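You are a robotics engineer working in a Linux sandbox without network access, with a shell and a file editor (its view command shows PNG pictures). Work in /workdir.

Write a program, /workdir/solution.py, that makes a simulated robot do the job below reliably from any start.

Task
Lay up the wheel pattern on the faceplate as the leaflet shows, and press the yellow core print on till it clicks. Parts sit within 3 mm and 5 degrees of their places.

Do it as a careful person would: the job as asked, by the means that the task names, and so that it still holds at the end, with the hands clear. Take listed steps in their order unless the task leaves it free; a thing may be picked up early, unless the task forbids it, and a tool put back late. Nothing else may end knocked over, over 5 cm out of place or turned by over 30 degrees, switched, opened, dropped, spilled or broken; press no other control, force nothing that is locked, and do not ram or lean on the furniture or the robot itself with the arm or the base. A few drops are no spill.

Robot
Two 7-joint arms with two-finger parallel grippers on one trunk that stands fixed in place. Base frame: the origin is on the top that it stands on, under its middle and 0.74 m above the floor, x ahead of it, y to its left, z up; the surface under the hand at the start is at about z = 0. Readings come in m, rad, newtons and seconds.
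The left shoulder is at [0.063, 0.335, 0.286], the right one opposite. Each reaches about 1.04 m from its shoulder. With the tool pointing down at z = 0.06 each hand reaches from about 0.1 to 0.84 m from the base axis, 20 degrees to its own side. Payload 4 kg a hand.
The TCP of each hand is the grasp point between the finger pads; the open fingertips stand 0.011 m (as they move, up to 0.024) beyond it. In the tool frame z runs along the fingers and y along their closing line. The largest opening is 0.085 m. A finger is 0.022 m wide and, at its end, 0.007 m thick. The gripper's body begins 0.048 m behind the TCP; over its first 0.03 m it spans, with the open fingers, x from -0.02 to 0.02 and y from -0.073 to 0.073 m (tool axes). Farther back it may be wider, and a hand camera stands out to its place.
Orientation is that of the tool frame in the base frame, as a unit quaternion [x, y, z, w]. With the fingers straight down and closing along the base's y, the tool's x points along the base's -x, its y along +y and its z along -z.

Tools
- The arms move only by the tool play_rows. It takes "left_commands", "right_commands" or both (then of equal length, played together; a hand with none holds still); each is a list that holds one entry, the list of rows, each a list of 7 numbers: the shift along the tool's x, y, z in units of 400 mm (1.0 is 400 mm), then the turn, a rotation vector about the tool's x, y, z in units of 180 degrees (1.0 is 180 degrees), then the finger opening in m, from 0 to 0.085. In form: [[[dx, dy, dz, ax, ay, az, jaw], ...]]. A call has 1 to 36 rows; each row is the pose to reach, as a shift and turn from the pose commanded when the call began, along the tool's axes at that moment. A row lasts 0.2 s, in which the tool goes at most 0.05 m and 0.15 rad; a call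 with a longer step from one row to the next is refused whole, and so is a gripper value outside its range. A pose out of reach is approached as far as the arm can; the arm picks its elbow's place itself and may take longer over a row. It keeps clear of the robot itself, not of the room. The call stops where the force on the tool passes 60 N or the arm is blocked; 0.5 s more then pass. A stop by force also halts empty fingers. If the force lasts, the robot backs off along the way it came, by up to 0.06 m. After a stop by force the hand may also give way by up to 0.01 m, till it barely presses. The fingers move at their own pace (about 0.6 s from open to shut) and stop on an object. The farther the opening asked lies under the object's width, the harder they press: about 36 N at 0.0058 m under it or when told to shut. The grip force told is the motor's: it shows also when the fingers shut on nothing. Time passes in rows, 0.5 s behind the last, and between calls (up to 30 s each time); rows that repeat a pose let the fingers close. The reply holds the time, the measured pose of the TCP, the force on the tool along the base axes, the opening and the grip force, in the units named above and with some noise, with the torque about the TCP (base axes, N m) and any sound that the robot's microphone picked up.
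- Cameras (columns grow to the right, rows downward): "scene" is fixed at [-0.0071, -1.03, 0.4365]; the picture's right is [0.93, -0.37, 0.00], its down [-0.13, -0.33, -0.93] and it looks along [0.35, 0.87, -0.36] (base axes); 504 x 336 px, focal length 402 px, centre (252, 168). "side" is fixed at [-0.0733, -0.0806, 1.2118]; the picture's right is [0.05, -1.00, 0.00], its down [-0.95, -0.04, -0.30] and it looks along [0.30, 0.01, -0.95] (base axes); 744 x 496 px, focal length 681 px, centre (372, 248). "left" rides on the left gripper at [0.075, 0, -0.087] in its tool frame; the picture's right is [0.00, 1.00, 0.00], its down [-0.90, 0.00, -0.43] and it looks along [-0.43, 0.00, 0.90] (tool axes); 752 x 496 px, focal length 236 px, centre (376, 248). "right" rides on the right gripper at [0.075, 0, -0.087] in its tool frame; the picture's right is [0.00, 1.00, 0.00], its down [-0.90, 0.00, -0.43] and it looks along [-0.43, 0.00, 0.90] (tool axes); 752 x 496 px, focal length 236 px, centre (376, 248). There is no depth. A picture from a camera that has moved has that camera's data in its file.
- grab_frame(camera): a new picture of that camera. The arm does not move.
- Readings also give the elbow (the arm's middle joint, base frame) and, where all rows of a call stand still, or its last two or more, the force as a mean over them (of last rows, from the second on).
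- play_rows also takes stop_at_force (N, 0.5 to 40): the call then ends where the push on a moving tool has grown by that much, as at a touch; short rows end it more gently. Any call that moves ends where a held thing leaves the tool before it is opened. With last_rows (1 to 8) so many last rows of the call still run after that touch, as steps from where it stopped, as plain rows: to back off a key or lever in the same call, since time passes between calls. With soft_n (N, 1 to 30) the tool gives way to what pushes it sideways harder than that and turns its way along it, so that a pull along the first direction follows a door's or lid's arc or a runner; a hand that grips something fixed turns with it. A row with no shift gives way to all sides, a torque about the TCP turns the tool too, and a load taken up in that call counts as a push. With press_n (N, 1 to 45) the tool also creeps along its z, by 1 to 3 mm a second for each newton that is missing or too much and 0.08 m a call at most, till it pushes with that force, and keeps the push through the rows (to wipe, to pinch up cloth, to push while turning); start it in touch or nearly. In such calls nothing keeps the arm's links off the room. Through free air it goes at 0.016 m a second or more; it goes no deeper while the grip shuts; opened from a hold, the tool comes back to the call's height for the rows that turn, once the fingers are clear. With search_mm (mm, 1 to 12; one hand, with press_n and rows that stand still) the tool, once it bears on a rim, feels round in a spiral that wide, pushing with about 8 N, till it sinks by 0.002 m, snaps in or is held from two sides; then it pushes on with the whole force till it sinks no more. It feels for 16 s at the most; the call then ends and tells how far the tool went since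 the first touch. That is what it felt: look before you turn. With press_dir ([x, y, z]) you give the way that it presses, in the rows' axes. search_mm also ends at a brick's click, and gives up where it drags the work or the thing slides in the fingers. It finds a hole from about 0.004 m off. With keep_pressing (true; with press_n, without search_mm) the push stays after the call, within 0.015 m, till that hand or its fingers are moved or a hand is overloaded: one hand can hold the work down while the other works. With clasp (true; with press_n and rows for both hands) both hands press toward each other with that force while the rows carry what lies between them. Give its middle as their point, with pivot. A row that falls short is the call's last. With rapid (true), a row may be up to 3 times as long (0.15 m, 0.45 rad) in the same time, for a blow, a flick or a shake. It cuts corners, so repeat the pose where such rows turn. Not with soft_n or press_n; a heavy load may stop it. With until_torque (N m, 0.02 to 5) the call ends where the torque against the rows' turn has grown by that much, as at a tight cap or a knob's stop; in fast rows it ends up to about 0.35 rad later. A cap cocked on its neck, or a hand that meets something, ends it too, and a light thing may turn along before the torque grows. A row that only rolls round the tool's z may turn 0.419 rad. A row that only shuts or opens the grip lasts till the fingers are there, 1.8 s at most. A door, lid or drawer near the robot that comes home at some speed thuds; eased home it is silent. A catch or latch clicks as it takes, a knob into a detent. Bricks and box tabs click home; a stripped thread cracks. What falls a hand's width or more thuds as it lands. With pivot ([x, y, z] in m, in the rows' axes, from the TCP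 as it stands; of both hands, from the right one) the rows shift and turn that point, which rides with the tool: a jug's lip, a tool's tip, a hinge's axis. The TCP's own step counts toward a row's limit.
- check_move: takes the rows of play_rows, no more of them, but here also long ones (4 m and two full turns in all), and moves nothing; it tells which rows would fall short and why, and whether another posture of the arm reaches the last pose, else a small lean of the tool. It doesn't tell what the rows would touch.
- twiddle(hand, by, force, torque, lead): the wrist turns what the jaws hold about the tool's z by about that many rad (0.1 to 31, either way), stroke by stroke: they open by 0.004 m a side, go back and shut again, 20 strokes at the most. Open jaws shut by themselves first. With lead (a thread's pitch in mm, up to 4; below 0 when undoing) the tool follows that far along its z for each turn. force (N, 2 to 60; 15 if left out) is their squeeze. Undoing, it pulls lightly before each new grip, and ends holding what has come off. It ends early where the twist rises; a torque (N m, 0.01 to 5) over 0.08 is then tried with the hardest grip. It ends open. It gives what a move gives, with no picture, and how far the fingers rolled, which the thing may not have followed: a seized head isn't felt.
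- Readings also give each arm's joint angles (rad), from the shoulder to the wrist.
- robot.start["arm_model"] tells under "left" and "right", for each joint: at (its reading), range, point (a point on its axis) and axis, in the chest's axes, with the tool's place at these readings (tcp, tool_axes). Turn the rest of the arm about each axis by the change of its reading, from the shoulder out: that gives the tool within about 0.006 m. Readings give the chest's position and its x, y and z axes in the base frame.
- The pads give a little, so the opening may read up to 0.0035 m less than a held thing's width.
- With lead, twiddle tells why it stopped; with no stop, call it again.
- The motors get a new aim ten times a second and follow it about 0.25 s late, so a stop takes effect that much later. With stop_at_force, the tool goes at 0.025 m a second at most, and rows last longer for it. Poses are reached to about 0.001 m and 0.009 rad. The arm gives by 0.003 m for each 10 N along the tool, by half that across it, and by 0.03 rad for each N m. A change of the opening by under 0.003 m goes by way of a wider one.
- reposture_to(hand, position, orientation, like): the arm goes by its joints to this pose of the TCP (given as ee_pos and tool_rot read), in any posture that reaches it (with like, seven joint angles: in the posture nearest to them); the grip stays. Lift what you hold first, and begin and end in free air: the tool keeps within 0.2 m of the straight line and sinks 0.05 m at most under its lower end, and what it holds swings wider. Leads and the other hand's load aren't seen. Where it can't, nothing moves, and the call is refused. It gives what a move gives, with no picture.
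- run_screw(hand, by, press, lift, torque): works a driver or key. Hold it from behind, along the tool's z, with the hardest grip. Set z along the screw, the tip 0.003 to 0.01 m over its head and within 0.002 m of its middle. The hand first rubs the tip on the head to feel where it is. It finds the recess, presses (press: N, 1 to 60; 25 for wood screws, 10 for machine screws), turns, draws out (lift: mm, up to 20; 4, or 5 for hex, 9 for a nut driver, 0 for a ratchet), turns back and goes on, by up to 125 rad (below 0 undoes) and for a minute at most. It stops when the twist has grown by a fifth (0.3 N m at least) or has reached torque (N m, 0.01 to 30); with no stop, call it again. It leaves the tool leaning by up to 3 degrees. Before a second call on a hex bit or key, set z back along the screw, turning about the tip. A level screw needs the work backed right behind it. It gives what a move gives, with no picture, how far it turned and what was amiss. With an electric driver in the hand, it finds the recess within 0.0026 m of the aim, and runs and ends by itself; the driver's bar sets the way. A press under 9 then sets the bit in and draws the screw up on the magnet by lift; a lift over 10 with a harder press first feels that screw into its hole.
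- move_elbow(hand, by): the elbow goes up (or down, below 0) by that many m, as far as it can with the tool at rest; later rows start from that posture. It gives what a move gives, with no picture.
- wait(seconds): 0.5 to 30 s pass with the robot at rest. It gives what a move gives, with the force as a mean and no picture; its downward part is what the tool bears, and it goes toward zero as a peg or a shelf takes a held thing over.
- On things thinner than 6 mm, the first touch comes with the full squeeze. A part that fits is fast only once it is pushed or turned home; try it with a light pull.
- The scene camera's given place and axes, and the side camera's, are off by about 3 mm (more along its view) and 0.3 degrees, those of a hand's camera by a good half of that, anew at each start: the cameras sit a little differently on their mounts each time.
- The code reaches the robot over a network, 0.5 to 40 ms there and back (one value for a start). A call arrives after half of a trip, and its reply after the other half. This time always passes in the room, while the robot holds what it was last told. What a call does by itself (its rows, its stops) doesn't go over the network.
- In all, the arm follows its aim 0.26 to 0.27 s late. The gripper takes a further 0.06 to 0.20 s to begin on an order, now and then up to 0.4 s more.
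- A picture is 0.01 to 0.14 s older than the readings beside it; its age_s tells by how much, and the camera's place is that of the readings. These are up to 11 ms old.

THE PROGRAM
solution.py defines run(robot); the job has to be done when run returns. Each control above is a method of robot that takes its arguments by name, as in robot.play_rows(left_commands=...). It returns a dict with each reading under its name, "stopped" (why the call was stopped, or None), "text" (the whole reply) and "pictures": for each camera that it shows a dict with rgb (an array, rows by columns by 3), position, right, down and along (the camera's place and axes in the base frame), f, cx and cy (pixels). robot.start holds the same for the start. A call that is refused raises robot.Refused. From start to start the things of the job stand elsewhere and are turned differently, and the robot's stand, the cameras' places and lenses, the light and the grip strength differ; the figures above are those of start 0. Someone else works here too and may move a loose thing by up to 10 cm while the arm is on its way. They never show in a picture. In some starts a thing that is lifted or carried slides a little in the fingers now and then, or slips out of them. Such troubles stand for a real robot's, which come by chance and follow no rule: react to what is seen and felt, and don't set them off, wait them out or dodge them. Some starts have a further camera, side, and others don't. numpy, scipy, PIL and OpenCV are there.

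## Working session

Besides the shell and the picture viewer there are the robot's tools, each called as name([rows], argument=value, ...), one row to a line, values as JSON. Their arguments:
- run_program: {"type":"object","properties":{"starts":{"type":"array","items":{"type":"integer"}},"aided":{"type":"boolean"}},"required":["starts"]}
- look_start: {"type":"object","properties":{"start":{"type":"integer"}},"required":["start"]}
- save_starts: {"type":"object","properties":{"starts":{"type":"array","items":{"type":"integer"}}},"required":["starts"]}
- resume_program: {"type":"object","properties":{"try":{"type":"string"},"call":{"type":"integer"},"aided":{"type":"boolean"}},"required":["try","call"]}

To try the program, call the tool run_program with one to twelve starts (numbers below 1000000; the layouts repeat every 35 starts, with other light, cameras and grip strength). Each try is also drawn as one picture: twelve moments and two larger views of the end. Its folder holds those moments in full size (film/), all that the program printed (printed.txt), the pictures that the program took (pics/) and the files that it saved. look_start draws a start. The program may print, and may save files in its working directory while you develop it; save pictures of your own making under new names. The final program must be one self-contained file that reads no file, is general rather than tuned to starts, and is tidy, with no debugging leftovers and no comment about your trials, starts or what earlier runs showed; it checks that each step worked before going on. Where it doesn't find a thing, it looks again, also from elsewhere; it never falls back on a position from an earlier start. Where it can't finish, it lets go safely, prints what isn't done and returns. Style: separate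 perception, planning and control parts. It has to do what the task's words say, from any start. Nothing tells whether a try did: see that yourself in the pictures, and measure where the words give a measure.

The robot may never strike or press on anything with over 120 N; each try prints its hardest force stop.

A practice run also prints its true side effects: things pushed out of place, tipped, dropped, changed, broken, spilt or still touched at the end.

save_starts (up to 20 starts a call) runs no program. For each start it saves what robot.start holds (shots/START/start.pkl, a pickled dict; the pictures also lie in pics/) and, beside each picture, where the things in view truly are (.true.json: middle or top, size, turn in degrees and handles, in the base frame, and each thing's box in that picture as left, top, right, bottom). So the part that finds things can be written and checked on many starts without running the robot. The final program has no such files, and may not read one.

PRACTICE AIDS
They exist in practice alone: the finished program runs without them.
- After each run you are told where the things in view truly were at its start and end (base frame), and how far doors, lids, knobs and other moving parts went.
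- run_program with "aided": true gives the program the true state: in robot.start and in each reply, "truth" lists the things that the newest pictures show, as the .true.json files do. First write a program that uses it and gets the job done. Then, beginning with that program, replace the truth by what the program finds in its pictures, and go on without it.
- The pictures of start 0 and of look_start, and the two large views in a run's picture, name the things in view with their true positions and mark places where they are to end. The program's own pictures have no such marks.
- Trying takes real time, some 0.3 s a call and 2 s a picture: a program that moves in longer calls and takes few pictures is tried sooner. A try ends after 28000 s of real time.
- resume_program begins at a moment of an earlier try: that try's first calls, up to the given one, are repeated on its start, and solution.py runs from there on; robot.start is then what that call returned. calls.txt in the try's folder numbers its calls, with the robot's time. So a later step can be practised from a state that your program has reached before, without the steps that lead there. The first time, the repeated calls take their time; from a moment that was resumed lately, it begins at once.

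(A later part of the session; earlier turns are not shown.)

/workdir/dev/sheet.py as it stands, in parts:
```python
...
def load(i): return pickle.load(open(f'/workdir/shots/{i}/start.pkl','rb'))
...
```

```bash
cd /workdir; cat dev/src/2_perception.py
```

```text
# ======================================================================================
# Perception
# ======================================================================================

WORK_AREA = np.array([(-0.12, -1.0), (0.9, 1.0)])           # the part of the bench plane that is searched


class Eye:
    """A hand camera: its mount, its colour cast, and where its own arm finds the faceplate."""

    def __init__(self):
        self.mount = CAMERA_MOUNT
        self.bench_tint = None
        self.plate = None


class View:
    """A picture from a hand camera, with the tool's pose and the colour class of each pixel."""

    def __init__(self, picture, eye, opening):
        self.eye, self.focal = eye, picture["f"]
        self.centre = np.array([picture["cx"], picture["cy"]]) - 0.5
        self.rgb = np.asarray(picture["rgb"], np.float32)
        left, _, right = np.linalg.svd(np.column_stack([picture[axis] for axis in ("right", "down", "along")]))
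        self.tool = frame(picture["position"], left @ right) @ inverse(CAMERA_MOUNT)
        self.gripper = self._gripper_mask(opening)
        logs = np.log(cv2.GaussianBlur(self.rgb, (0, 0), 0.8) + 4)
        self.brightness = logs.mean(2)
        tint = logs[..., :2] - logs[..., 1:]
        if eye.bench_tint is None:
            eye.bench_tint = self._bench_tint(tint)
        self.classes = self._classify(tint - eye.bench_tint)

    @property
    def camera(self):
        return self.tool @ self.eye.mount

    @property
    def position(self):
        return self.camera[:3, 3]

    def project(self, points):
        local = place(inverse(self.camera), points)
        return self.centre + self.focal * local[..., :2] / np.maximum(local[..., 2:], 1e-3)

    def pixel_size(self, point):
        return norm(point - self.position) / self.focal

    def sample(self, image, pixels, outside):
        """The image's values at the nearest pixels."""
        u, v = np.moveaxis(np.rint(np.clip(pixels, -1, 9999)).astype(int), -1, 0)
        inside = (u >= 0) & (u < image.shape[1]) & (v >= 0) & (v < image.shape[0])
        return np.where(inside, image[np.where(inside, v, 0), np.where(inside, u, 0)], outside)

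    def classes_at(self, points):
        return self.sample(self.classes, self.project(points), UNSEEN)

    def silhouette(self, hulls):
        """Mask of the pixels that the convex hulls of these point sets cover."""
        mask = np.zeros(self.rgb.shape[:2], np.uint8)
        for points in hulls:
            if (place(inverse(self.camera), points)[:, 2] > 0.005).all():
                pixels = np.clip(self.project(points), -20000, 20000)
                cv2.fillConvexPoly(mask, cv2.convexHull(np.int32(pixels)), 1)
        return mask

    def _gripper_mask(self, opening):
        half, tip = opening / 2, fingertip_reach(opening)
        finger = [(0.011, half, tip), (0.011, half + 0.007, tip), (0.011, half, tip - 0.04),
                  (0.011, half + 0.016, tip - 0.025)]
        links = [(0.019, half + 0.002, tip - 0.04), (0.015, half + 0.03, tip - 0.036), (0.019, 0.008, -0.09),
                 (0.015, 0.05 + 0.22 * half, -0.045), (0.019, 0.068, -0.1)]
        hulls = [[(sx * x, side * y, z) for x, y, z in corners for sx in (-1, 1)]
                 for corners in (finger, links) for side in (-1, 1)]
        hulls.append([(x, y, z) for x, z in ((-0.02, -0.048), (0.02, -0.048), (0.03, -0.09)) for y in (-0.03, 0.03)])
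        margin = 19 if self.eye.mount is CAMERA_MOUNT else 7
        return cv2.dilate(self.silhouette([place(self.tool, hull) for hull in hulls]), np.ones((margin, margin)))

    def _bench_tint(self, tint):
        """The commonest tint in front of the robot is the bench top's."""
        spots = at_height(np.mgrid[0.1:0.6:0.005, -0.5:0.5:0.005].reshape(2, -1).T, 0.0)
        pixels = self.project(spots)
        pixels = pixels[self.sample(self.gripper, pixels, 1) == 0]
        tints = np.column_stack([self.sample(tint[..., k], pixels, 0) for k in (0, 1)])
        bluest = np.median(tints[tints.sum(1) < np.percentile(tints.sum(1), 40)], 0)
        return np.median(tints[norm(tints - bluest) < 0.07], 0)

    def _classify(self, tint):
        red, yellow = tint[..., 0] - 0.19, tint[..., 1] - 0.11            # as against a neutral grey
        hue, strength = np.degrees(np.arctan2(yellow, red)), np.hypot(red, yellow)
        warm = (strength > 0.14) & (hue > -25) & (hue < 110)
        classes = np.select(
            [self.gripper > 0, warm & (hue < 13), warm & (hue < 42), warm & (yellow > 0.52) & (hue > 66), warm,
             norm(tint) < 0.105, strength <= 0.14],
            [UNSEEN, RED, MAHOGANY, YELLOW, PINE, BENCH, GREY], OTHER)
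        return classes.astype(np.uint8)


class PlanMap:
    """A grid over the bench; rows run along x and columns along y."""

    def __init__(self, corners, cell):
        self.origin, self.cell = np.asarray(corners[0]), cell
        self.size = np.maximum(np.int32((corners[1] - self.origin) / cell), 1)

    def points(self, z):
        return at_height(self.spot(np.moveaxis(np.indices(self.size), 0, -1)), z)

    def spot(self, index):
        return self.origin + np.asarray(index) * self.cell

    def best_match(self, seen, hit, stencils, yaws, judge):
        """Slide and turn stencils over the map.

        Each stencil is a function that picks points given in the sought thing's frame. For every
        place, judge gets each stencil's share of hits among its seen cells and its share of seen cells.
        Returns the best score, with its x, y and yaw.
        """
        reach, stencils = stencils
        count = int(reach / self.cell)
        offsets = at_height(np.moveaxis(np.mgrid[-count:count + 1, -count:count + 1], 0, -1) * self.cell, 0.0)
        seen, hit = np.float32(seen), np.float32(hit & seen)
        best = (-np.inf, 0.0, 0.0, 0.0)
        for yaw in yaws:
            local = offsets @ turn((0, 0, yaw))
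            shares = []
            for stencil in stencils:
                kernel = np.float32(stencil(local))
                kernel /= kernel.sum()
                hits, views = (cv2.filter2D(m, -1, kernel, borderType=cv2.BORDER_CONSTANT) for m in (hit, seen))
                shares.append((hits / np.maximum(views, 0.02), views))
            score = judge(*shares)
            index = np.unravel_index(score.argmax(), score.shape)
            best = max(best, (float(score[index]), *self.spot(index), yaw))
        return best


# ---- fitting models to the edges in a picture

@dataclass
class Edges:
    """Model edge points matched to a picture: one linear equation for each."""
    points: np.ndarray
    gradients: np.ndarray       # pixels across the edge for each metre that the point moves
    misses: np.ndarray          # pixels from the model's edge to the picture's
    expected: int               # how many edge points should have been visible

    def jacobian(self, pivot):
        return np.hstack([self.gradients, np.cross(self.points - pivot, self.gradients)])

    def weights(self, scale):
        return 1 / (1 + (self.misses / scale) ** 2)

    @property
    def support(self):
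        """The share of the visible model edges that the picture confirms."""
        return np.sum(np.abs(self.misses) < 1.0) / max(self.expected, 12)


def match_edges(view, points, tangents, reach):
    """Seek the strongest colour step within reach pixels across each projected model edge."""
    pixels = view.project(points)
    across = (view.project(points + 1e-4 * tangents) - pixels)[:, ::-1] * (1, -1)
    across /= np.maximum(norm(across), 1e-9)[:, None]
    ends = pixels[:, None] + across[:, None] * np.array([-2.5, 0, 2.5])[:, None]
    free = (view.sample(view.gripper, ends, 1) == 0).all(1)
    points, pixels, across = points[free], pixels[free], across[free]
    offsets = np.arange(-reach - 1.5, reach + 1.6, 0.5)
    u, v = np.moveaxis(pixels[:, None] + across[:, None] * offsets[:, None], -1, 0)
    profiles = np.stack([map_coordinates(view.rgb[..., k], (v, u), order=1, mode="nearest") for k in range(3)], -1)
    steps = 2 * norm(gaussian_filter1d(profiles, 1.3, axis=1, order=1, mode="nearest"))
    before, here, after = steps[:, 2:-4], steps[:, 3:-3], steps[:, 4:-2]
    offsets = offsets[3:-3]
    peaks = (here >= before) & (here > after) & (here > 3.5)
    merit = peaks * np.sqrt(here) * np.exp(-(offsets / (reach + 1.0)) ** 2)
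    found = merit.max(1, initial=0) > 0
    pick = (np.flatnonzero(found), merit.argmax(1)[found])
    misses = offsets[pick[1]] + 0.25 * (before - after)[pick] / (before - 2 * here + after)[pick]
    points, across = points[found], across[found]
    gradients = np.column_stack([((view.project(points + 1e-4 * axis) - pixels[found]) * across).sum(1)
                                 for axis in np.eye(3)]) / 1e-4
    return Edges(points, gradients, misses, len(pixels))


def hidden(points, viewpoint, distance, depth=0.09):
    """Which points a solid, given by its distance function, hides from the viewpoint."""
    sight = (viewpoint - points) / norm(viewpoint - points)[:, None]
    steps = np.arange(0.002, depth, 0.003)[:, None, None]
    return (distance(points + steps * sight) < -0.0008).any(0)


def flanks(viewpoint, centre, radii, heights):
    """Points and tangents on the two lines where an upright round thing meets the background."""
    offset = viewpoint[:2] - centre
    slope = (radii[-1] - radii[0]) / (heights[-1] - heights[0])
    cosine = (radii[0] + slope * (viewpoint[2] - heights[0])) / max(norm(offset), 1e-9)
    if abs(cosine) > 0.7:
        return np.empty((0, 3)), np.empty((0, 3))
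    sides = arc(1.0, np.arctan2(offset[1], offset[0]) + np.arccos(cosine) * np.array([-1, 1]))
    points = at_height(centre + sides[:, None] * np.asarray(radii)[:, None], np.asarray(heights))
    return points.reshape(-1, 3), np.repeat(at_height(sides * slope, 1.0), len(heights), 0)


def part_edges(view, part, blockers=()):
    """The edges of a part that this view should show, as points and tangents in the base frame."""
    shape = part.kind.shape
    viewpoint = place(inverse(part.pose), view.position)
    points, normals, faces, of_hole = shape.rims
    face_seen = faces * (viewpoint[2] - points[:, 2]) > 0
    facing = ((viewpoint - points) * normals).sum(1)
    wall_pixels = view.focal * shape.height * facing / norm(viewpoint - points) ** 2
    distinct = np.where(face_seen, (wall_pixels < 0.4) | (wall_pixels > 3), wall_pixels > 3)
    keep = np.where(of_hole, face_seen, distinct)
    points, tangents = points[keep], np.cross(normals[keep], UP)
    if shape.radii:
        shares = np.linspace(0.2, 0.8, int(shape.height / 0.004))
        extra = flanks(viewpoint, np.zeros(2), np.interp(shares, (0, 1), shape.radii), shares * shape.height)
        points, tangents = np.vstack([points, extra[0]]), np.vstack([tangents, extra[1]])
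        keep = np.full(len(points), True)
    else:
        keep = ~hidden(points, viewpoint, shape.distance, 0.06)
    points, tangents = place(part.pose, points), tangents @ part.pose[:3, :3].T
    for distance in blockers:
        keep &= ~hidden(points, view.position, distance)
    return points[keep], tangents[keep]


ON_BENCH = np.array([0.02, 0.02, 1e-5, 1e-5, 1e-5, 0.3])    # how freely a fit may shift and turn a part


def fit_part(view, part, freedom=ON_BENCH, blockers=(), reaches=(5, 4, 3, 2, 2), axes=np.eye(3)):
    """Move a part's model onto its edges. Returns the fitted part and how well the picture supports it.

    freedom holds the expected errors of the given pose, as shifts along and turns about the axes.
    """
    stiffness = np.kron(np.eye(2), axes) / freedom @ np.kron(np.eye(2), axes).T
    stiffness = stiffness.T @ stiffness
    fitted = Part(part.kind, part.pose, view.pixel_size(part.middle))
    for reach in reaches:
        edges = match_edges(view, *part_edges(view, fitted, blockers), reach)
        jacobian, step = edges.jacobian(fitted.pose[:3, 3]), np.zeros(6)
        for _ in range(4):
            weighted = jacobian.T / (1 + ((edges.misses - jacobian @ step) / (reach / 4)) ** 2)
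            step = np.linalg.solve(weighted @ jacobian + stiffness,
                                   weighted @ edges.misses - stiffness @ difference(fitted.pose, part.pose))
        fitted.pose = nudged(fitted.pose, step)
    return fitted, match_edges(view, *part_edges(view, fitted, blockers), 2).support


def colour_share(view, part, blockers=()):
    """The share of the part's visible face that has its colour, and the share of the face that is visible."""
    shape = part.kind.shape
    from_above = place(inverse(part.pose), view.position)[2] > shape.height / 2
    points = place(part.pose, at_height(shape.face, shape.height * from_above))
    classes = view.classes_at(points)
    seen = classes != UNSEEN
    for distance in blockers:
        seen &= ~hidden(points, view.position, distance)
    return has_colour(classes[seen], part.kind.colour).sum() / max(seen.sum(), 1), seen.mean()


def has_colour(classes, colour):
    """Gloss and shade make a colour pass for its neighbour."""
    alike = {RED: MAHOGANY, MAHOGANY: RED, YELLOW: PINE, PINE: YELLOW}.get(colour, colour)
    return (classes == colour) | (classes == alike)


# ---- the faceplate, the leaflet and what else stands on the bench

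def find_fixtures(views, scene):
    """Enter the faceplate, the leaflet, the planks and the bench's far edge. False if one is not seen."""
    grid = PlanMap(WORK_AREA, 0.004)
    floor = np.array([view.classes_at(grid.points(0.0)) for view in views])
    seen, bench = (floor != UNSEEN).any(0), (floor == BENCH).any(0)
    bench_rows = np.flatnonzero(bench.sum(1) > 0.25 / grid.cell)
    if not len(bench_rows):
        return False
    scene.wall = grid.spot((bench_rows.max(), 0))[0]
    grey = ~bench & (np.sum(floor == GREY, 0) > np.sum(np.isin(floor, (PINE, MAHOGANY, RED, YELLOW)), 0))

    def strip(x_range, y_range):
        return lambda p: ((x_range[0] < p[..., 0]) & (p[..., 0] < x_range[1])
                          & (y_range[0] < np.abs(p[..., 1])) & (np.abs(p[..., 1]) < y_range[1]))

    half = LEAFLET_WIDTH / 2
    score, x, y, yaw = grid.best_match(
        seen, grey, (0.26, [strip((0, 0.02), (-1, half)), strip((-0.02, 0), (-1, half)),
                            strip((0, 0.02), (half - 0.02, half)), strip((0, 0.02), (half, half + 0.02))]),
        np.radians(np.arange(-25, 26, 1.5)),
        lambda card, front, ends, beyond: (card[0] - front[0]) * (1 + ends[0] - beyond[0]) / 2 * (card[1] > 0.7))
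    if score < 0.5:
        return False
    scene.leaflet = level_frame(x, y, 0.0, yaw)

    top = np.array([view.classes_at(grid.points(PLATE_TOP)) for view in views])
    score, x, y, _ = grid.best_match(
        (top != UNSEEN).any(0), np.sum(top == GREY, 0) > 0.7 * np.sum(top != UNSEEN, 0),
        (0.14, [lambda p: norm(p) < PLATE_RADIUS, lambda p: np.abs(norm(p) - PLATE_RADIUS - 0.01) < 0.01]), [0.0],
        lambda disc, around: (disc[0] - around[0]) * (disc[1] > 0.7))
    if score < 0.6:
        return False
    scene.plate = level_frame(x, y, PLATE_TOP)

    wood = np.uint8(~bench & np.isin(floor, (MAHOGANY, RED)).any(0) & (scene.leaflet_distance(grid.points(0.0)) > 0))
    wood = cv2.morphologyEx(wood, cv2.MORPH_OPEN, cv2.getStructuringElement(cv2.MORPH_ELLIPSE, (15, 15)))
    scene.planks = []
    for contour in cv2.findContours(wood, cv2.RETR_EXTERNAL, cv2.CHAIN_APPROX_NONE)[0]:
        centre, sides, angle = cv2.minAreaRect(np.ascontiguousarray(contour[:, 0, ::-1]))
        if max(sides) * grid.cell > 0.17:
            scene.planks.append((level_frame(*grid.spot(centre), 0.0, np.radians(angle)),
                                 *(np.array(sides) * grid.cell / 2 + 0.004)))
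    return True


def plate_edges(view, plate, with_pins=True):
    viewpoint = place(inverse(plate), view.position)
    rim = circle(1.0, count=120)
    edges = [(at_height(rim * PLATE_RADIUS, 0.0), np.cross(at_height(rim, 0.0), UP))]
    for centre, radius, top in PINS if with_pins else ():
        heights = np.linspace(0.004, top - PLATE_TOP - 0.008, 9)
        edges.append(flanks(viewpoint, centre, np.full(9, radius - 0.0002), heights))
    points, tangents = (np.vstack(column) for column in zip(*edges))
    return place(plate, points), tangents @ plate[:3, :3].T


def calibrate(eye, views, plate):
    """Fit the faceplate's pose and the camera's mount to views from several sides. Returns the support."""
    free = [0, 1, 5]
    stiffness = np.diag(1 / np.array([0.05, 0.05, 0.5] + [0.002] * 3 + [0.003] * 3) ** 2) * 4

    def refine(plate, reach, with_pins):
        normal = stiffness.copy()
        pull = -stiffness @ np.r_[np.zeros(3), difference(eye.mount, CAMERA_MOUNT)]
        for view in views:
            edges = match_edges(view, *plate_edges(view, plate, with_pins), reach)
            by_mount = -edges.jacobian(view.position) @ np.kron(np.eye(2), view.tool[:3, :3])
            jacobian = np.hstack([edges.jacobian(plate[:3, 3])[:, free], by_mount])
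            weighted = jacobian.T * edges.weights(reach / 4)
            normal, pull = normal + weighted @ jacobian, pull + weighted @ edges.misses
        step = np.linalg.solve(normal, pull)
        eye.mount = nudged(eye.mount, step[3:])
        return nudged(plate, np.array([step[0], step[1], 0, 0, 0, step[2]]))

    def support(plate):
        return np.mean([match_edges(view, *plate_edges(view, plate), 2).support for view in views])

    for reach in (12, 9, 6, 4, 3):
        plate = refine(plate, reach, False)
    plate = max((level_frame(*plate[:3, 3], yaw) for yaw in np.radians(np.arange(-22, 23, 1.0))), key=support)
    for reach in (4, 3, 3, 2, 2, 2):
        plate = refine(plate, reach, True)
    eye.plate = plate
    return support(plate)


# ---- loose parts

def open_bench(view, scene):
    """The view's colour classes, with the faceplate, the leaflet and the robot marked as unseen."""
    hulls = [at_height(circle(0.052, shoulder[:2], 16), np.array([0.0, 0.2] * 8))
             for shoulder in scene.shoulders.values()]
    hulls.append(at_height(circle(0.05, count=16), np.array([0.0, 0.1] * 8)))
    hulls.append(np.array(list(itertools.product((-0.115, 0.075), (-0.028, 0.028), (0.08, 0.112)))))
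    hulls.append(place(scene.plate, at_height(circle(PLATE_RADIUS + 0.002), np.array([0.0, -0.016] * 48))))
    hulls += [place(scene.plate, at_height(circle(radius + 0.002, centre, 8), np.array([0.0, top - PLATE_TOP] * 4)))
              for centre, radius, top in PINS]
    hulls += [place(part.pose, part.kind.shape.corners) for part in scene.laid]
    half = LEAFLET_WIDTH / 2 + 0.005
    levels = np.linspace(0, LEAFLET_HEIGHT, 6)
    hulls += [place(scene.leaflet, [(z * LEAFLET_RUN / LEAFLET_HEIGHT - 0.005, y, z) for y in (-half, half) for z in zs])
              for zs in zip(levels, levels[1:])]
    return np.where(view.silhouette(hulls) > 0, UNSEEN, view.classes).astype(np.uint8)


def blockers_near(scene, part):
    """Distance functions of the things that may hide some of this part."""
    near = [other.distance for other in scene.loose + scene.laid
            if other is not part and 0.02 < norm(other.middle - part.middle) < 0.2]
    return near + [scene.plate_distance] * bool(norm(part.middle - scene.plate[:3, 3]) < 0.3)


def confirmed(view, part, support, blockers=()):
    """Whether a fitted part is really there."""
    share, seen = colour_share(view, part, blockers)
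    return support > 0.55 and share > 0.8 and seen > 0.45


def footprint_matches(view, classes, kind, area):
    """Poses at which a part of this kind, lying flat, explains the colours in an area of the bench."""
    shape = kind.shape
    grid = PlanMap(area, 0.001 if shape.radii else 0.002)
    top, foot = (view.sample(classes, view.project(grid.points(z)), UNSEEN) for z in (shape.height, 0.0))
    seen = top != UNSEEN
    hit = has_colour(top, kind.colour) & (has_colour(foot, kind.colour) | (foot == UNSEEN))
    stencils = (shape.reach + 0.008, [lambda p: shape.wall_distance(p) < 0,
                                      lambda p: np.abs(shape.wall_distance(p) - 0.004) < 0.004])
    yaws = np.arange(0, kind.symmetry, PI / 30) if kind.symmetry else [0.0]
    while hit.sum() * grid.cell ** 2 > 0.35 * cv2.contourArea(np.float32(shape.outline)):
        score, x, y, yaw = grid.best_match(seen, hit, stencils, yaws,
                                           lambda inside, around: (inside[0] - around[0]) * np.minimum(inside[1] / 0.7, 1))
        if score < 0.5:
            return
        pose = level_frame(x, y, 0.0, yaw)
        yield pose
        hit &= Part(kind, pose).distance(grid.points(shape.height / 2)) > 0.004


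def colour_patches(view, classes, scene, colour):
    """Bounding areas, on the bench plane, of the patches of a colour that could hold a part."""
    grid = PlanMap(WORK_AREA, 0.003)
    points = grid.points(0.012)
    near = (norm(points - view.position)[..., None] < 1.9 * view.position[2])[..., 0] & (points[..., 0] < scene.wall)
    mask = np.uint8(has_colour(view.sample(classes, view.project(points), UNSEEN), colour) & near)
    mask = cv2.morphologyEx(mask, cv2.MORPH_OPEN, np.ones((3, 3)))
    for y, x, width, length, cells in cv2.connectedComponentsWithStats(mask)[2][1:]:
        if 0.0003 < cells * grid.cell ** 2 < 0.06:
            yield np.array([grid.spot((x, y)) - 0.035, grid.spot((x + length, y + width)) + 0.035])


def find_flat_parts(view, scene, kinds=LEAFLET_ORDER):
    """The parts of these kinds that lie flat on the bench in this view."""
    classes = open_bench(view, scene)
    found = []
    for kind in kinds:
        for area in colour_patches(view, classes, scene, kind.colour):
            if np.max(area[1] - area[0]) < 0.07 + kind.shape.reach:
                continue
            for pose in footprint_matches(view, classes, kind, area):
                blockers = blockers_near(scene, Part(kind, pose))
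                part, support = fit_part(view, Part(kind, pose), blockers=blockers)
                if confirmed(view, part, support, blockers):
                    found.append((support, part))
    parts = []
    for _, part in sorted(found, key=lambda entry: -entry[0]):
        if not any(overlap(part, other) for other in parts):
            parts.append(part)
    return parts


def overlap(part, other):
    """Whether two parts would take up the same room."""
    if norm(part.middle - other.middle) > part.kind.shape.reach + other.kind.shape.reach:
        return False
    return any(np.mean(b.distance(place(a.pose, at_height(a.kind.shape.face, a.kind.shape.height / 2))) < 0.002) > 0.15
               for a, b in ((part, other), (other, part)))


def update_loose_parts(view, scene):
    """Bring the list of loose parts up to date with what this view shows."""
    for part in list(scene.loose):
        share, seen = colour_share(view, part, blockers_near(scene, part))
        if seen > 0.5 and share < 0.4 and scene.leaflet_distance(np.linspace(part.middle, view.position, 30)).min() > 0:
            scene.loose.remove(part)
    for part in find_flat_parts(view, scene):
        rivals = [other for other in scene.loose if overlap(part, other)]
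        if any(other.doubt < 0.8 * part.doubt and norm(other.middle - part.middle) < 0.012 for other in rivals):
            continue
        scene.loose = [other for other in scene.loose if other not in rivals] + [part]
```

```bash
cd /workdir; cat dev/util.py dev/truth.py dev/sheet.py dev/explore_head.py dev/t_percept.py; cat solution.py | head -150
```

```text
import json,numpy as np,cv2,pickle
from PIL import Image
def pic(path):
    p=json.load(open(path+'.json'))
    for k in ('position','right','down','along'): p[k]=np.array(p[k],float)
    p['rgb']=np.array(Image.open(path+'.png').convert('RGB'))
    return p
def proj(p,X):
    d=np.asarray(X)-p['position']
    z=d@p['along']
    return np.stack([p['cx']+p['f']*(d@p['right'])/z,p['cy']+p['f']*(d@p['down'])/z],-1)
def ray(p,u,v):
    return p['along']+p['right']*(u-p['cx'])/p['f']+p['down']*(v-p['cy'])/p['f']
def hit(p,u,v,z):
    d=ray(p,u,v); return p['position']+d*(z-p['position'][2])/d[2]
def rect(p,c,half,z,res):
    n=int(2*half/res); g=(np.arange(n)-(n-1)/2)*res
    X=np.stack(np.broadcast_arrays(c[0]-g[:,None],c[1]-g[None,:],z),-1)
    uv=(proj(p,X)-0.5).astype(np.float32)
    return cv2.remap(p['rgb'],uv[...,0],uv[...,1],cv2.INTER_CUBIC)
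def grid(im,half,res,step=0.01):
    im=im.copy();n=im.shape[0]
    for k in range(-int(half/step),int(half/step)+1):
        a=int(round((n-1)/2+k*step/res))
        for j in range(-int(half/step),int(half/step)+1):
            b=int(round((n-1)/2+j*step/res))
            cv2.circle(im,(a,b),1 if (k%5 or j%5) else 2,(0,255,0),-1)
    return im
def save(im,path): Image.fromarray(im).save(path)
def tile(ims,c):
    ims=list(ims)
    while len(ims)%c: ims.append(np.zeros_like(ims[0]))
    return np.vstack([np.hstack(ims[i:i+c]) for i in range(0,len(ims),c)])
import json,glob,numpy as np
def truth(i):
    out=[]
    for f in glob.glob(f'/workdir/shots/{i}/pics/*.true.json'):
        for t in json.load(open(f))['things']:
            if not any(o['name']==t['name'] and np.allclose(o['centre'],t['centre'],atol=.002) for o in out): out.append(t)
    return sorted(out,key=lambda t:t['name'])
if __name__=='__main__':
    for i in range(25):
        print(i,'; '.join(f"{t['name'].split()[0][:4]} {t['centre'][0]:.2f},{t['centre'][1]:.2f},{t['yaw']:.0f}" for t in truth(i)))
    print({(t['name'],tuple(t['size']),tuple(t['foot_top_z'])) for i in range(25) for t in truth(i)})
import pickle,sys,numpy as np,cv2
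from PIL import Image
def load(i): return pickle.load(open(f'/workdir/shots/{i}/start.pkl','rb'))
if __name__=='__main__':
    for i in range(25):
        s=load(i); print(i,list(s['pictures']), s['left_ee_pos'],s['right_ee_pos'],s['left_tool_rot'],s['right_tool_rot'],s['chest position'],[ (c,p['f'],p['rgb'].shape[:2]) for c,p in s['pictures'].items()])
    ims=[]
    for i in range(12):
        s=load(i); p=s['pictures'].get('side',s['pictures']['left'])
        im=cv2.resize(p['rgb'],(620,413)); cv2.putText(im,str(i),(10,30),0,1,(255,255,0),2); ims.append(im)
    Image.fromarray(np.vstack([np.hstack(ims[r*3:r*3+3]) for r in range(4)])).save('tmp/sheet.png')
import numpy as np, pickle, os
from scipy.spatial.transform import Rotation as R
def down(yaw):
    c,s=np.cos(np.radians(yaw)),np.sin(np.radians(yaw))
    return R.from_matrix(np.array([[c,s,0],[s,-c,0],[0,0,-1.]]))
class H:
    def __init__(s,robot): s.r=robot;s.st=robot.start;s.jaw={'left':.085,'right':.085};s.log=[]
    def rows(s,hand,p,rot,jaw,step=0.04):
        st=s.st
        p0=np.array(st[hand+'_ee_pos']);r0=R.from_quat(st[hand+'_tool_rot'])
        d=r0.inv().apply(np.array(p)-p0);w=(r0.inv()*rot).as_rotvec()
        n=int(max(np.linalg.norm(d)/step,np.linalg.norm(w)/0.13))+1
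        rows=[list(d*k/n/0.4)+list(w*k/n/np.pi)+[jaw] for k in range(1,n+1)]
        return rows
    def go(s,hand,p,yaw,jaw=None,step=0.04,hold=2,**k):
        if jaw is not None: s.jaw[hand]=jaw
        rows=s.rows(hand,p,down(yaw),s.jaw[hand],step)
        r=s.r.play_rows(**{hand+'_commands':[rows+[rows[-1]]*hold]},**k);s.st=r
        e=(down(yaw).inv()*R.from_quat(r[hand+'_tool_rot'])).as_rotvec()
        print(hand,'t',r['clock'],np.round(p,4),yaw,'err',np.round((np.array(r[hand+'_ee_pos'])-p)*1000,1),np.round(e*1000),'w',r[hand+'_width'],'F',r[hand+'_wrist_force'],'q',np.round(r[hand+'_joint angles'],2),r['stopped'],{k:v for k,v in r.items() if not any(x in k for x in ('ee_pos','tool_rot','force','torque','width','joint angles','elbow','chest','text','clock','pictures','stopped','truth'))})
        return r
    def pic(s,cam,tag):
        r=s.r.grab_frame(camera=cam);s.log.append((tag,cam,r['pictures'][cam],{k:v for k,v in s.st.items() if k!='pictures'}));return r
    def dump(s): pickle.dump(s.log,open('log.pkl','wb'))
import sys,time;sys.path.insert(0,'dev')
exec(open('dev/src/1_base.py').read()+open('dev/src/2_perception.py').read())
from truth import truth
from sheet import load
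import util
NAME={'notched pine segment':PINE_SEGMENT,'mahogany segment':MAHOGANY_SEGMENT,'spoke cross':CROSS,'low hub':LOW_HUB,'tall hub':TALL_HUB,'core print':CORE_PRINT}
PAL=np.array([(60,90,200),(160,160,160),(240,210,120),(130,60,30),(255,0,0),(255,255,0),(0,200,0),(0,0,0)],np.uint8)
ims=[]
for i in range(25):
    s=load(i);t0=time.time()
    views=[View(s['pictures'][h],Eye(),0.085) for h in('left','right')]
    sc=Scene({'left':np.array([.06,.33,.286]),'right':np.array([.06,-.33,.286])})
    ok=find_fixtures(views,sc)
    T=truth(i);L=[t for t in T if t['name']=='leaflet'][0]
    if not ok: print(i,'no fixtures',sc.leaflet is not None);continue
    print(i,'plate',sc.plate[:2,3].round(3),'leaf err',(place(sc.leaflet,[.0965,0,0])[:2]-L['centre'][:2]).round(3),round(np.degrees(yaw_of(sc.leaflet))-L['yaw']-90,1),'wall',round(sc.wall,3),[(p[:2,3].round(2).tolist(),round(a,2),round(b,2)) for p,a,b in sc.planks],round(time.time()-t0,1),end=' ')
    for v in views: update_loose_parts(v,sc)
    out=[]
    for p in sc.loose:
        t=min((t for t in T if t['name'] in NAME),key=lambda t:norm(np.array(t['centre'])-p.middle))
        e=norm(np.array(t['centre'])-p.middle)
        if NAME[t['name']] is not p.kind or e>0.005: out.append((p.kind.name,t['name'],round(e*1000,1)))
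    print(len(sc.loose),out,round(time.time()-t0,1))
    if i in(0,5,13,16):
        for v in views[:1]:
            im=v.rgb.astype(np.uint8).copy()
            for p in sc.loose:
                for u in v.project(part_edges(v,p)[0]): cv2.circle(im,tuple(np.int32(np.clip(u,-9,999)+.5)),0,(0,255,0),-1)
            im[cv2.Canny(v.gripper*255,1,1)>0]=(255,0,255)
            ims+=[im,PAL[open_bench(v,sc)]]
util.save(util.tile(ims,2),'tmp/a.png')
import numpy as np, pickle, os
from scipy.spatial.transform import Rotation as R
def down(yaw):
    c,s=np.cos(np.radians(yaw)),np.sin(np.radians(yaw))
    return R.from_matrix(np.array([[c,s,0],[s,-c,0],[0,0,-1.]]))
class H:
    def __init__(s,robot): s.r=robot;s.st=robot.start;s.jaw={'left':.085,'right':.085};s.log=[]
    def rows(s,hand,p,rot,jaw,step=0.04):
        st=s.st
        p0=np.array(st[hand+'_ee_pos']);r0=R.from_quat(st[hand+'_tool_rot'])
        d=r0.inv().apply(np.array(p)-p0);w=(r0.inv()*rot).as_rotvec()
        n=int(max(np.linalg.norm(d)/step,np.linalg.norm(w)/0.13))+1
        rows=[list(d*k/n/0.4)+list(w*k/n/np.pi)+[jaw] for k in range(1,n+1)]
        return rows
    def go(s,hand,p,yaw,jaw=None,step=0.04,hold=2,**k):
        if jaw is not None: s.jaw[hand]=jaw
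        rows=s.rows(hand,p,down(yaw),s.jaw[hand],step)
        r=s.r.play_rows(**{hand+'_commands':[rows+[rows[-1]]*hold]},**k);s.st=r
        e=(down(yaw).inv()*R.from_quat(r[hand+'_tool_rot'])).as_rotvec()
        print(hand,'t',r['clock'],np.round(p,4),yaw,'err',np.round((np.array(r[hand+'_ee_pos'])-p)*1000,1),np.round(e*1000),'w',r[hand+'_width'],'F',r[hand+'_wrist_force'],'q',np.round(r[hand+'_joint angles'],2),r['stopped'],{k:v for k,v in r.items() if not any(x in k for x in ('ee_pos','tool_rot','force','torque','width','joint angles','elbow','chest','text','clock','pictures','stopped','truth'))})
        return r
    def pic(s,cam,tag):
        r=s.r.grab_frame(camera=cam);s.log.append((tag,cam,r['pictures'][cam],{k:v for k,v in s.st.items() if k!='pictures'}));return r
    def dump(s): pickle.dump(s.log,open('log.pkl','wb'))
def toolpose(p):
    C=np.c_[p['right'],p['down'],p['along']]
    a=np.arctan2(0.431,0.9024)
    M=np.array([[0,-np.cos(a),-np.sin(a)],[1,0,0],[0,-np.sin(a),np.cos(a)]])
    return R.from_matrix(C@M.T)
def run(robot):
    h=H(robot)
    c=np.array([0.348,-0.103])
    h.go('right',[0.35,-0.45,0.3],180)
    def view(hand,yaw,z,back=0.04):
        d=np.array([np.cos(np.radians(yaw)),np.sin(np.radians(yaw))])
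        h.go(hand,[*(c-d*back),z],yaw);return h.pic(hand,'plate')
    for yaw,z in ((180,0.16),(270,0.16),(360,0.16),(405,0.125),(315,0.24),(225,0.13)): view('left',yaw,z)
    h.go('left',[0.35,0.27,0.15],300)
    for w in (0.085,0.06,0.044,0.036,0.02,0.0):
        h.go('left',[0.35,0.27,0.15],300,jaw=w,hold=4);h.pic('left','jaw')
    h.go('left',[c[0],c[1]+0.045,0.15],360)
    h.go('left',[c[0],c[1]+0.045,0.075],360)
    h.go('left',[c[0],c[1]+0.045,0.04],360,step=0.002,stop_at_force=3)
    h.go('left',[c[0],c[1]+0.045,0.14],360)
    def step(d,w=(0,0,0),n=3):
        r=robot.play_rows(left_commands=[[[*(np.array(d)/400),*(np.array(w)/1000/np.pi),0.0]]*n]);h.st=r
        print('step',d,w,np.round((np.array(r['left_ee_pos'])-[c[0],c[1]+0.045,0.14])*1000,1),np.round((down(0).inv()*R.from_quat(r['left_tool_rot'])).as_rotvec()*1000,1),r['left_joint angles'])
    for k in range(3): step((0,0,0))
    r=robot.wait(seconds=2);print(r['left_ee_pos'])
    for k in range(8): step((0.25,0,0))
    for k in range(8): step((-0.25,0,0))
    for k in range(8): step((0,0.25,0))
    for k in range(8): step((0,-0.25,0))
    for k in range(8): step((0,0,0),(0,0,2))
    for k in range(8): step((0,0,0),(0,0,-2))
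    for k in range(10): step((0,0,4))
    for k in range(10): step((0,0,-4))
    h.go('left',[0.35,0.3,0.3],360,jaw=0.085)
    for yaw,z in ((180,0.16),(90,0.16),(0,0.16),(-45,0.125),(45,0.24),(135,0.13)): view('right',yaw,z)
    h.go('right',[0.35,-0.42,0.12],45)
    h.go('right',[0.35,-0.42,0.12],0)
    h.go('right',[0.44,-0.44,0.07],0);h.pic('right','print')
    h.go('right',[0.44,-0.44,0.07],90);h.pic('right','print')
    h.go('right',[0.25,-0.2,0.1],90);h.pic('right','hub')
    h.dump()
```

View /workdir/start0/pics/000_side.png

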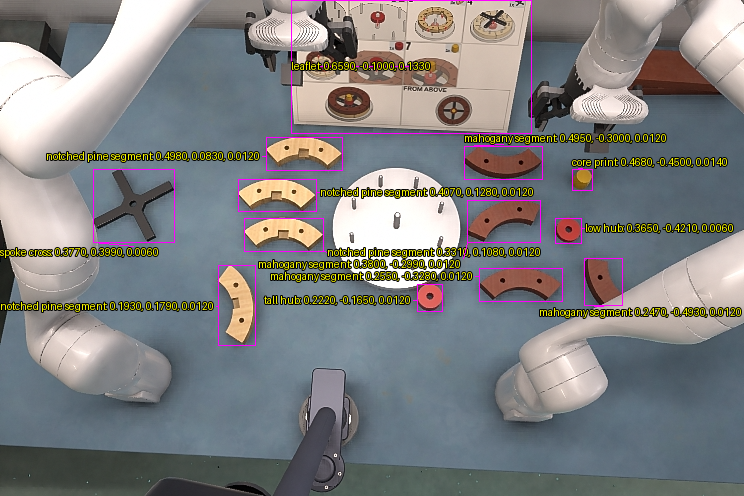

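View /workdir/start0/pics/000_scene.png

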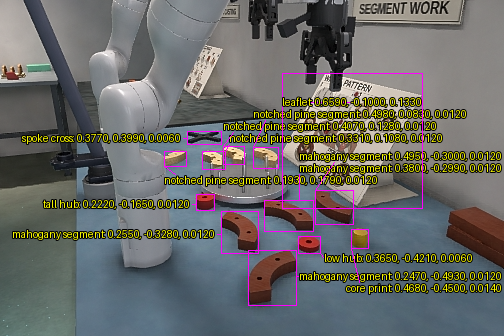

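```bash
cd /workdir; python dev/truth.py; python - <<'E'
import pickle,pprint
s=pickle.load(open('shots/0/start.pkl','rb'))
pprint.pprint(s['arm_model'],width=200,compact=True)
print(s.keys())
import json,glob
f=glob.glob('shots/0/pics/*.true.json')[0]
print(json.load(open(f))['things'][:3])
E
```

```text
0 core 0.47,-0.45,-71; leaf 0.66,-0.10,-90; low 0.36,-0.42,18; maho 0.26,-0.33,2; maho 0.38,-0.30,23; maho 0.49,-0.30,180; maho 0.25,-0.49,127; notc 0.19,0.18,-75; notc 0.33,0.11,0; notc 0.41,0.13,1; notc 0.50,0.08,-1; spok 0.38,0.40,123; tall 0.22,-0.17,19
1 core 0.31,-0.56,110; leaf 0.66,-0.20,-90; low 0.50,-0.27,-41; maho 0.70,-0.71,-92; maho 0.09,-0.51,147; maho 0.29,-0.39,31; maho 0.44,-0.70,136; maho 0.51,-0.43,-7; notc 0.27,0.02,-17; notc 0.11,-0.09,-167; notc 0.40,0.03,175; notc 0.50,-0.04,-1; spok 0.43,0.28,-151; tall 0.31,-0.50,87
2 core 0.47,-0.09,44; leaf 0.66,0.02,-90; low 0.23,-0.36,-85; maho 0.22,-0.09,5; maho 0.34,-0.20,-32; maho 0.48,-0.39,-3; maho 0.54,-0.24,-98; notc 0.27,0.20,-21; notc 0.50,0.07,-8; notc 0.41,0.21,4; notc 0.59,0.32,-52; spok 0.25,0.43,-59; tall 0.21,-0.21,-168
3 core 0.28,-0.31,-41; leaf 0.56,0.04,-90; low 0.09,-0.23,174; maho 0.60,-0.46,-92; maho 0.60,-0.47,-87; maho 0.39,-0.42,128; maho 0.20,-0.18,-166; maho 0.30,-0.14,-2; maho 0.40,-0.18,2; notc 0.05,0.15,156; notc 0.19,0.31,-6; notc 0.37,0.31,31; notc 0.39,0.12,177; spok 0.44,0.54,-83; tall 0.13,-0.06,-160
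4 core 0.57,-0.17,-2; leaf 0.64,0.18,-97; low 0.13,-0.19,71; maho 0.15,0.00,3; maho 0.28,-0.04,-8; maho 0.39,-0.01,-23; maho 0.55,-0.10,-90; notc 0.20,0.34,-17; notc 0.31,0.42,-168; notc 0.41,0.41,4; notc 0.60,0.47,-124; spok 0.26,0.65,-115; tall 0.40,-0.26,87
5 core 0.08,-0.14,-48; leaf 0.66,0.00,-90; low 0.39,-0.14,-93; maho 0.21,-0.33,90; maho 0.19,0.03,-158; maho 0.55,-0.36,-77; maho 0.21,-0.47,98; notc 0.16,0.21,-9; notc 0.48,-0.08,177; notc 0.38,0.19,-9; notc 0.48,0.12,-6; spok 0.26,0.49,-59; tall 0.34,-0.35,-17
6 core 0.38,-0.15,175; leaf 0.53,0.17,-88; low 0.18,-0.02,-130; maho 0.60,-0.21,-92; maho 0.01,0.14,164; maho 0.11,0.19,4; maho 0.30,0.09,4; maho 0.38,0.07,-1; notc -0.01,0.55,138; notc 0.20,0.52,-13; notc 0.29,0.49,2; notc 0.47,0.52,-9; spok 0.40,0.75,3; tall 0.37,-0.04,-1
7 core 0.51,-0.23,73; leaf 0.65,0.14,-93; low 0.36,-0.30,75; maho 0.15,-0.08,-69; maho 0.29,-0.08,8; maho 0.39,-0.12,10; maho 0.48,-0.11,-2; notc 0.20,0.14,19; notc 0.18,0.31,-1; notc 0.33,0.33,-172; notc 0.43,0.28,-175; spok 0.31,0.57,-84; tall 0.14,-0.26,-60
8 core 0.17,-0.20,72; leaf 0.65,0.14,-85; low 0.51,-0.34,-1; maho 0.20,-0.05,-15; maho 0.33,-0.23,-3; maho 0.40,-0.16,2; maho 0.50,-0.18,-8; notc 0.17,0.16,20; notc 0.29,0.30,-32; notc 0.46,0.25,-14; notc 0.52,0.45,-3; spok 0.26,0.51,81; tall 0.29,-0.41,170
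9 core 0.20,-0.24,19; leaf 0.66,0.00,-90; low 0.39,-0.45,-150; maho 0.70,-0.51,-92; maho 0.13,-0.19,179; maho 0.30,-0.23,-29; maho 0.46,-0.16,-94; maho 0.63,-0.29,72; notc 0.14,0.15,-150; notc 0.27,0.21,6; notc 0.40,0.23,-2; notc 0.50,0.21,-8; spok 0.45,0.48,150; tall 0.35,-0.35,-179
10 core 0.57,-0.48,-103; leaf 0.64,-0.20,-88; low 0.15,-0.30,-161; maho 0.13,-0.52,-180; maho 0.33,-0.43,-2; maho 0.41,-0.43,1; maho 0.48,-0.43,-1; notc 0.20,-0.06,133; notc 0.32,0.03,3; notc 0.42,0.06,15; notc 0.58,0.07,-92; spok 0.47,0.34,-35; tall 0.27,-0.63,39
11 core 0.28,-0.34,-140; leaf 0.64,-0.01,-90; low 0.51,-0.46,69; maho 0.10,-0.16,-170; maho 0.25,-0.19,-13; maho 0.48,-0.21,8; maho 0.40,-0.45,-15; notc 0.30,0.45,89; notc 0.24,0.14,158; notc 0.36,0.23,3; notc 0.46,0.15,-9; spok 0.52,0.35,-118; tall 0.36,-0.23,166
12 core 0.30,-0.28,-88; leaf 0.60,0.14,-89; low 0.32,-0.12,-172; maho 0.09,-0.17,29; maho 0.24,-0.04,-6; maho 0.42,0.01,15; maho 0.50,-0.19,112; notc 0.12,0.18,139; notc 0.26,0.39,1; notc 0.33,0.41,-3; notc 0.43,0.36,-2; spok 0.34,0.66,-153; tall 0.22,-0.25,76
13 core 0.61,-0.21,-61; leaf 0.66,0.20,-91; low 0.43,-0.27,-133; maho 0.27,-0.07,171; maho 0.25,-0.29,-88; maho 0.41,-0.08,86; maho 0.51,0.06,9; notc 0.15,0.58,20; notc 0.23,0.35,-154; notc 0.34,0.47,9; notc 0.47,0.34,11; spok 0.50,0.57,172; tall 0.59,-0.10,155
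14 core 0.22,-0.67,78; leaf 0.64,-0.17,-88; low 0.45,-0.78,-144; maho 0.21,-0.43,-82; maho 0.33,-0.50,2; maho 0.41,-0.53,1; maho 0.51,-0.49,20; notc 0.11,-0.11,157; notc 0.33,-0.06,2; notc 0.41,-0.07,1; notc 0.49,-0.08,-2; spok 0.21,0.14,136; tall 0.58,-0.76,-165
15 core 0.47,0.04,-160; leaf 0.64,0.09,-91; low 0.40,-0.36,-5; maho 0.16,-0.03,157; maho 0.21,-0.31,-154; maho 0.37,-0.24,-92; maho 0.59,-0.19,-74; notc 0.12,0.16,40; notc 0.25,0.37,54; notc 0.38,0.34,3; notc 0.48,0.31,0; spok 0.35,0.62,-121; tall 0.30,-0.05,-175
16 core 0.35,-0.40,-33; leaf 0.66,0.08,-90; low 0.51,-0.17,81; maho 0.21,-0.16,-48; maho 0.33,-0.17,2; maho 0.43,-0.13,6; maho 0.55,-0.29,170; notc 0.18,0.20,-23; notc 0.30,0.34,-10; notc 0.39,0.36,-3; notc 0.47,0.29,6; spok 0.37,0.58,-129; tall 0.45,-0.28,32
17 core 0.40,-0.37,40; leaf 0.65,0.03,-85; low 0.47,-0.07,79; maho 0.18,-0.29,3; maho 0.29,-0.26,0; maho 0.40,-0.23,16; maho 0.55,-0.30,-25; notc 0.15,0.15,2; notc 0.27,0.16,10; notc 0.40,0.22,3; notc 0.48,0.23,-1; spok 0.28,0.42,-167; tall 0.13,-0.14,-146
18 core 0.41,-0.16,-51; leaf 0.63,0.26,-89; low 0.10,-0.18,-56; maho 0.19,0.07,91; maho 0.31,-0.07,-6; maho 0.39,0.00,-1; maho 0.51,-0.06,0; notc 0.21,0.54,15; notc 0.18,0.25,178; notc 0.39,0.40,-16; notc 0.48,0.43,-1; spok 0.40,0.67,134; tall 0.51,-0.18,-20
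19 core 0.58,-0.28,141; leaf 0.60,-0.03,-91; low 0.22,-0.16,-88; maho 0.12,-0.13,-176; maho 0.34,-0.25,9; maho 0.34,-0.39,-98; maho 0.45,-0.26,-176; notc 0.14,0.10,-104; notc 0.26,0.29,105; notc 0.41,0.23,0; notc 0.64,0.29,-63; spok 0.34,0.51,-129; tall 0.58,-0.41,53
20 core 0.70,-0.15,151; leaf 0.65,0.14,-88; low 0.29,-0.24,-115; maho 0.26,-0.17,93; maho 0.21,-0.02,20; maho 0.39,-0.12,9; maho 0.49,-0.10,4; notc 0.19,0.20,-100; notc 0.33,0.32,1; notc 0.40,0.34,1; notc 0.49,0.31,-5; spok 0.31,0.59,145; tall 0.42,-0.30,101
21 core 0.48,-0.07,14; leaf 0.65,0.07,-94; low 0.48,-0.46,7; maho 0.10,-0.03,173; maho 0.37,-0.12,-35; maho 0.38,-0.33,100; maho 0.56,-0.23,104; notc 0.20,0.36,-156; notc 0.16,0.12,70; notc 0.33,0.31,13; notc 0.43,0.30,10; spok 0.43,0.57,18; tall 0.24,-0.24,144
22 core 0.49,-0.07,-141; leaf 0.66,0.01,-90; low 0.40,-0.30,-159; maho 0.70,-0.46,-92; maho 0.70,-0.47,-87; maho 0.15,-0.03,110; maho 0.18,-0.18,-168; maho 0.32,-0.14,137; maho 0.54,-0.33,-166; notc 0.17,0.11,-60; notc 0.26,0.27,-23; notc 0.38,0.24,-3; notc 0.46,0.23,-179; spok 0.51,0.47,45; tall 0.37,-0.39,-36
23 core 0.23,-0.32,31; leaf 0.65,-0.00,-86; low 0.50,-0.14,-86; maho 0.11,-0.12,-68; maho 0.41,-0.20,1; maho 0.52,-0.45,116; maho 0.61,-0.30,102; notc 0.16,0.21,-164; notc 0.27,0.21,1; notc 0.39,0.20,12; notc 0.48,0.26,1; spok 0.35,0.42,-101; tall 0.35,-0.40,29
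24 core 0.27,-0.52,29; leaf 0.64,-0.14,-90; low 0.37,-0.58,153; maho 0.24,-0.37,169; maho 0.17,-0.62,-141; maho 0.44,-0.45,140; maho 0.50,-0.63,38; notc 0.14,-0.19,-32; notc 0.38,-0.01,10; notc 0.22,0.23,-60; notc 0.12,-0.02,-15; spok 0.42,0.24,61; tall 0.56,-0.46,-86
{('spoke cross', (0.158, 0.158, 0.012), (0.0, 0.012)), ('mahogany plank', (0.26, 0.07, 0.026), (0.026, 0.052)), ('mahogany segment', (0.056, 0.146, 0.024), (0.0, 0.024)), ('core print', (0.031, 0.031, 0.028), (0.0, 0.028)), ('leaflet', (0.42, 0.193, 0.265), (0.0, 0.265)), ('notched pine segment', (0.056, 0.146, 0.024), (0.0, 0.024)), ('tall hub', (0.044, 0.042, 0.024), (0.0, 0.024)), ('mahogany plank', (0.26, 0.07, 0.026), (0.0, 0.026)), ('low hub', (0.044, 0.042, 0.012), (0.0, 0.012))}
{'left': {'at': [0.53913, 0.44314, -0.15237, 1.04371, 0.06528, 1.65911, 2.47069],
          'axis': [[0.0, 0.0, -1.0], [0.5135, 0.8581, 0.0], [0.3679, -0.2202, 0.9034], [0.6252, 0.7777, -0.0651], [0.7799, -0.6196, 0.0881], [0.622, 0.783, -0.0001], [0.0, 0.0, -1.0]],
          'point': [[0.06, 0.33, -0.1283], [0.0628, 0.3346, 0.0], [0.1434, 0.2938, 0.1901], [0.2169, 0.2425, 0.3806], [0.3754, 0.1084, 0.3994], [0.4579, 0.0426, 0.4087], [0.4578, 0.0425, 0.2412]],
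          'range': [[-3.05433, 3.05433], [-2.19911, 2.19911], [-3.05433, 3.05433], [0.03491, 2.53073], [-3.05433, 3.05433], [-2.04204, 2.04204], [-3.05433, 3.05433]],
          'slides': [False, False, False, False, False, False, False],
          'tcp': [0.4578, 0.0425, 0.0992],
          'tool_axes': [[-1.0, 0.0004, 0.0], [0.0004, 1.0, 0.0], [0.0, 0.0, -1.0]]},
 'right': {'at': [2.04378, -0.70773, 1.33343, 1.71671, 0.68522, 1.61059, 2.39232],
           'axis': [[0.0, 0.0, 1.0], [-0.8902, -0.4556, 0.0], [-0.2962, 0.5787, -0.7598], [-0.5458, 0.5503, 0.6319], [-0.7324, -0.6796, -0.0408], [-0.6802, 0.733, -0.0005], [-0.001, -0.0003, 1.0]],
           'point': [[0.06, -0.33, -0.1283], [0.0648, -0.3276, 0.0], [0.1328, -0.4464, 0.1599], [0.1916, -0.5646, 0.3238], [0.3408, -0.4195, 0.3363], [0.4182, -0.3474, 0.3406],
                     [0.4183, -0.3472, 0.1732]],
           'range': [[-3.05433, 3.05433], [-2.19911, 2.19911], [-3.05433, 3.05433], [0.03491, 2.53073], [-3.05433, 3.05433], [-2.04204, 2.04204], [-3.05433, 3.05433]],
           'slides': [False, False, False, False, False, False, False],
           'tcp': [0.4184, -0.3472, 0.0311],
           'tool_axes': [[-1.0, 0.0012, -0.001], [0.0012, 1.0, 0.0003], [0.001, 0.0003, -1.0]]}}
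dict_keys(['stopped', 'text', 'clock', 'left_ee_pos', 'left_tool_rot', 'left_wrist_force', 'left_torque', 'left_width', 'left_finger_force', 'left_joint angles', 'left_elbow', 'right_ee_pos', 'right_tool_rot', 'right_wrist_force', 'right_torque', 'right_width', 'right_finger_force', 'right_joint angles', 'right_elbow', 'chest position', 'chest axes', 'pictures', 'arm_model'])
[{'name': 'notched pine segment', 'centre': [0.193, 0.179, 0.012], 'size': [0.056, 0.146, 0.024], 'yaw': -75.0, 'tilt': 0, 'foot_top_z': [0.0, 0.024], 'box': [218, 265, 255, 345]}, {'name': 'mahogany segment', 'centre': [0.255, -0.328, 0.012], 'size': [0.056, 0.146, 0.024], 'yaw': 2.0, 'tilt': 0, 'foot_top_z': [0.0, 0.024], 'box': [479, 268, 562, 301]}, {'name': 'notched pine segment', 'centre': [0.331, 0.108, 0.012], 'size': [0.056, 0.146, 0.024], 'yaw': 0.0, 'tilt': 0, 'foot_top_z': [0.0, 0.024], 'box': [244, 218, 323, 251]}]
```

```bash
cd /workdir; df -h . | tail -1; du -sh runs shots tmp; ls runs runs/005_start0 runs/005_start0/pics | head -60; head -12 runs/005_start0/calls.txt; cat runs/005_start0/pics/$(ls runs/005_start0/pics | grep json | sed -n 8p)
```

```text
/dev/vda        252G  1.6G   80G   2% /
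59M	runs
133M	shots
7.9M	tmp
runs:
003_start0
004_start0
005_start0

runs/005_start0:
calls.txt
film
film.png
log.pkl
pics
printed.txt
solution.py

runs/005_start0/pics:
000_left.json
000_left.png
000_right.json
000_right.png
000_scene.json
000_scene.png
000_side.json
000_side.png
003_left.json
003_left.png
006_left.json
006_left.png
008_left.json
008_left.png
011_left.json
011_left.png
013_left.json
013_left.png
016_left.json
016_left.png
019_left.json
019_left.png
022_left.json
022_left.png
024_left.json
024_left.png
026_left.json
026_left.png
028_left.json
028_left.png
031_left.json
031_left.png
126_right.json
126_right.png
128_right.json
128_right.png
131_right.json
131_right.png
133_right.json
133_right.png
135_right.json
135_right.png
138_right.json
138_right.png
142_right.json
1 1.8 s play_rows
2 4.2 s play_rows
3 4.2 s grab_frame
4 7.8 s play_rows
5 7.8 s grab_frame
6 11.4 s play_rows
7 11.4 s grab_frame
8 13.8 s play_rows
9 13.8 s grab_frame
10 17.4 s play_rows
11 17.4 s grab_frame
12 21.0 s play_rows
{"position": [0.3719, -0.0789, 0.2125], "right": [0.7034, -0.7108, -0.0003], "down": [-0.6424, -0.6361, 0.4275], "along": [-0.3041, -0.3005, -0.904], "f": 235.8, "cx": 376.0, "cy": 248.0, "age_s": 0.037}
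```

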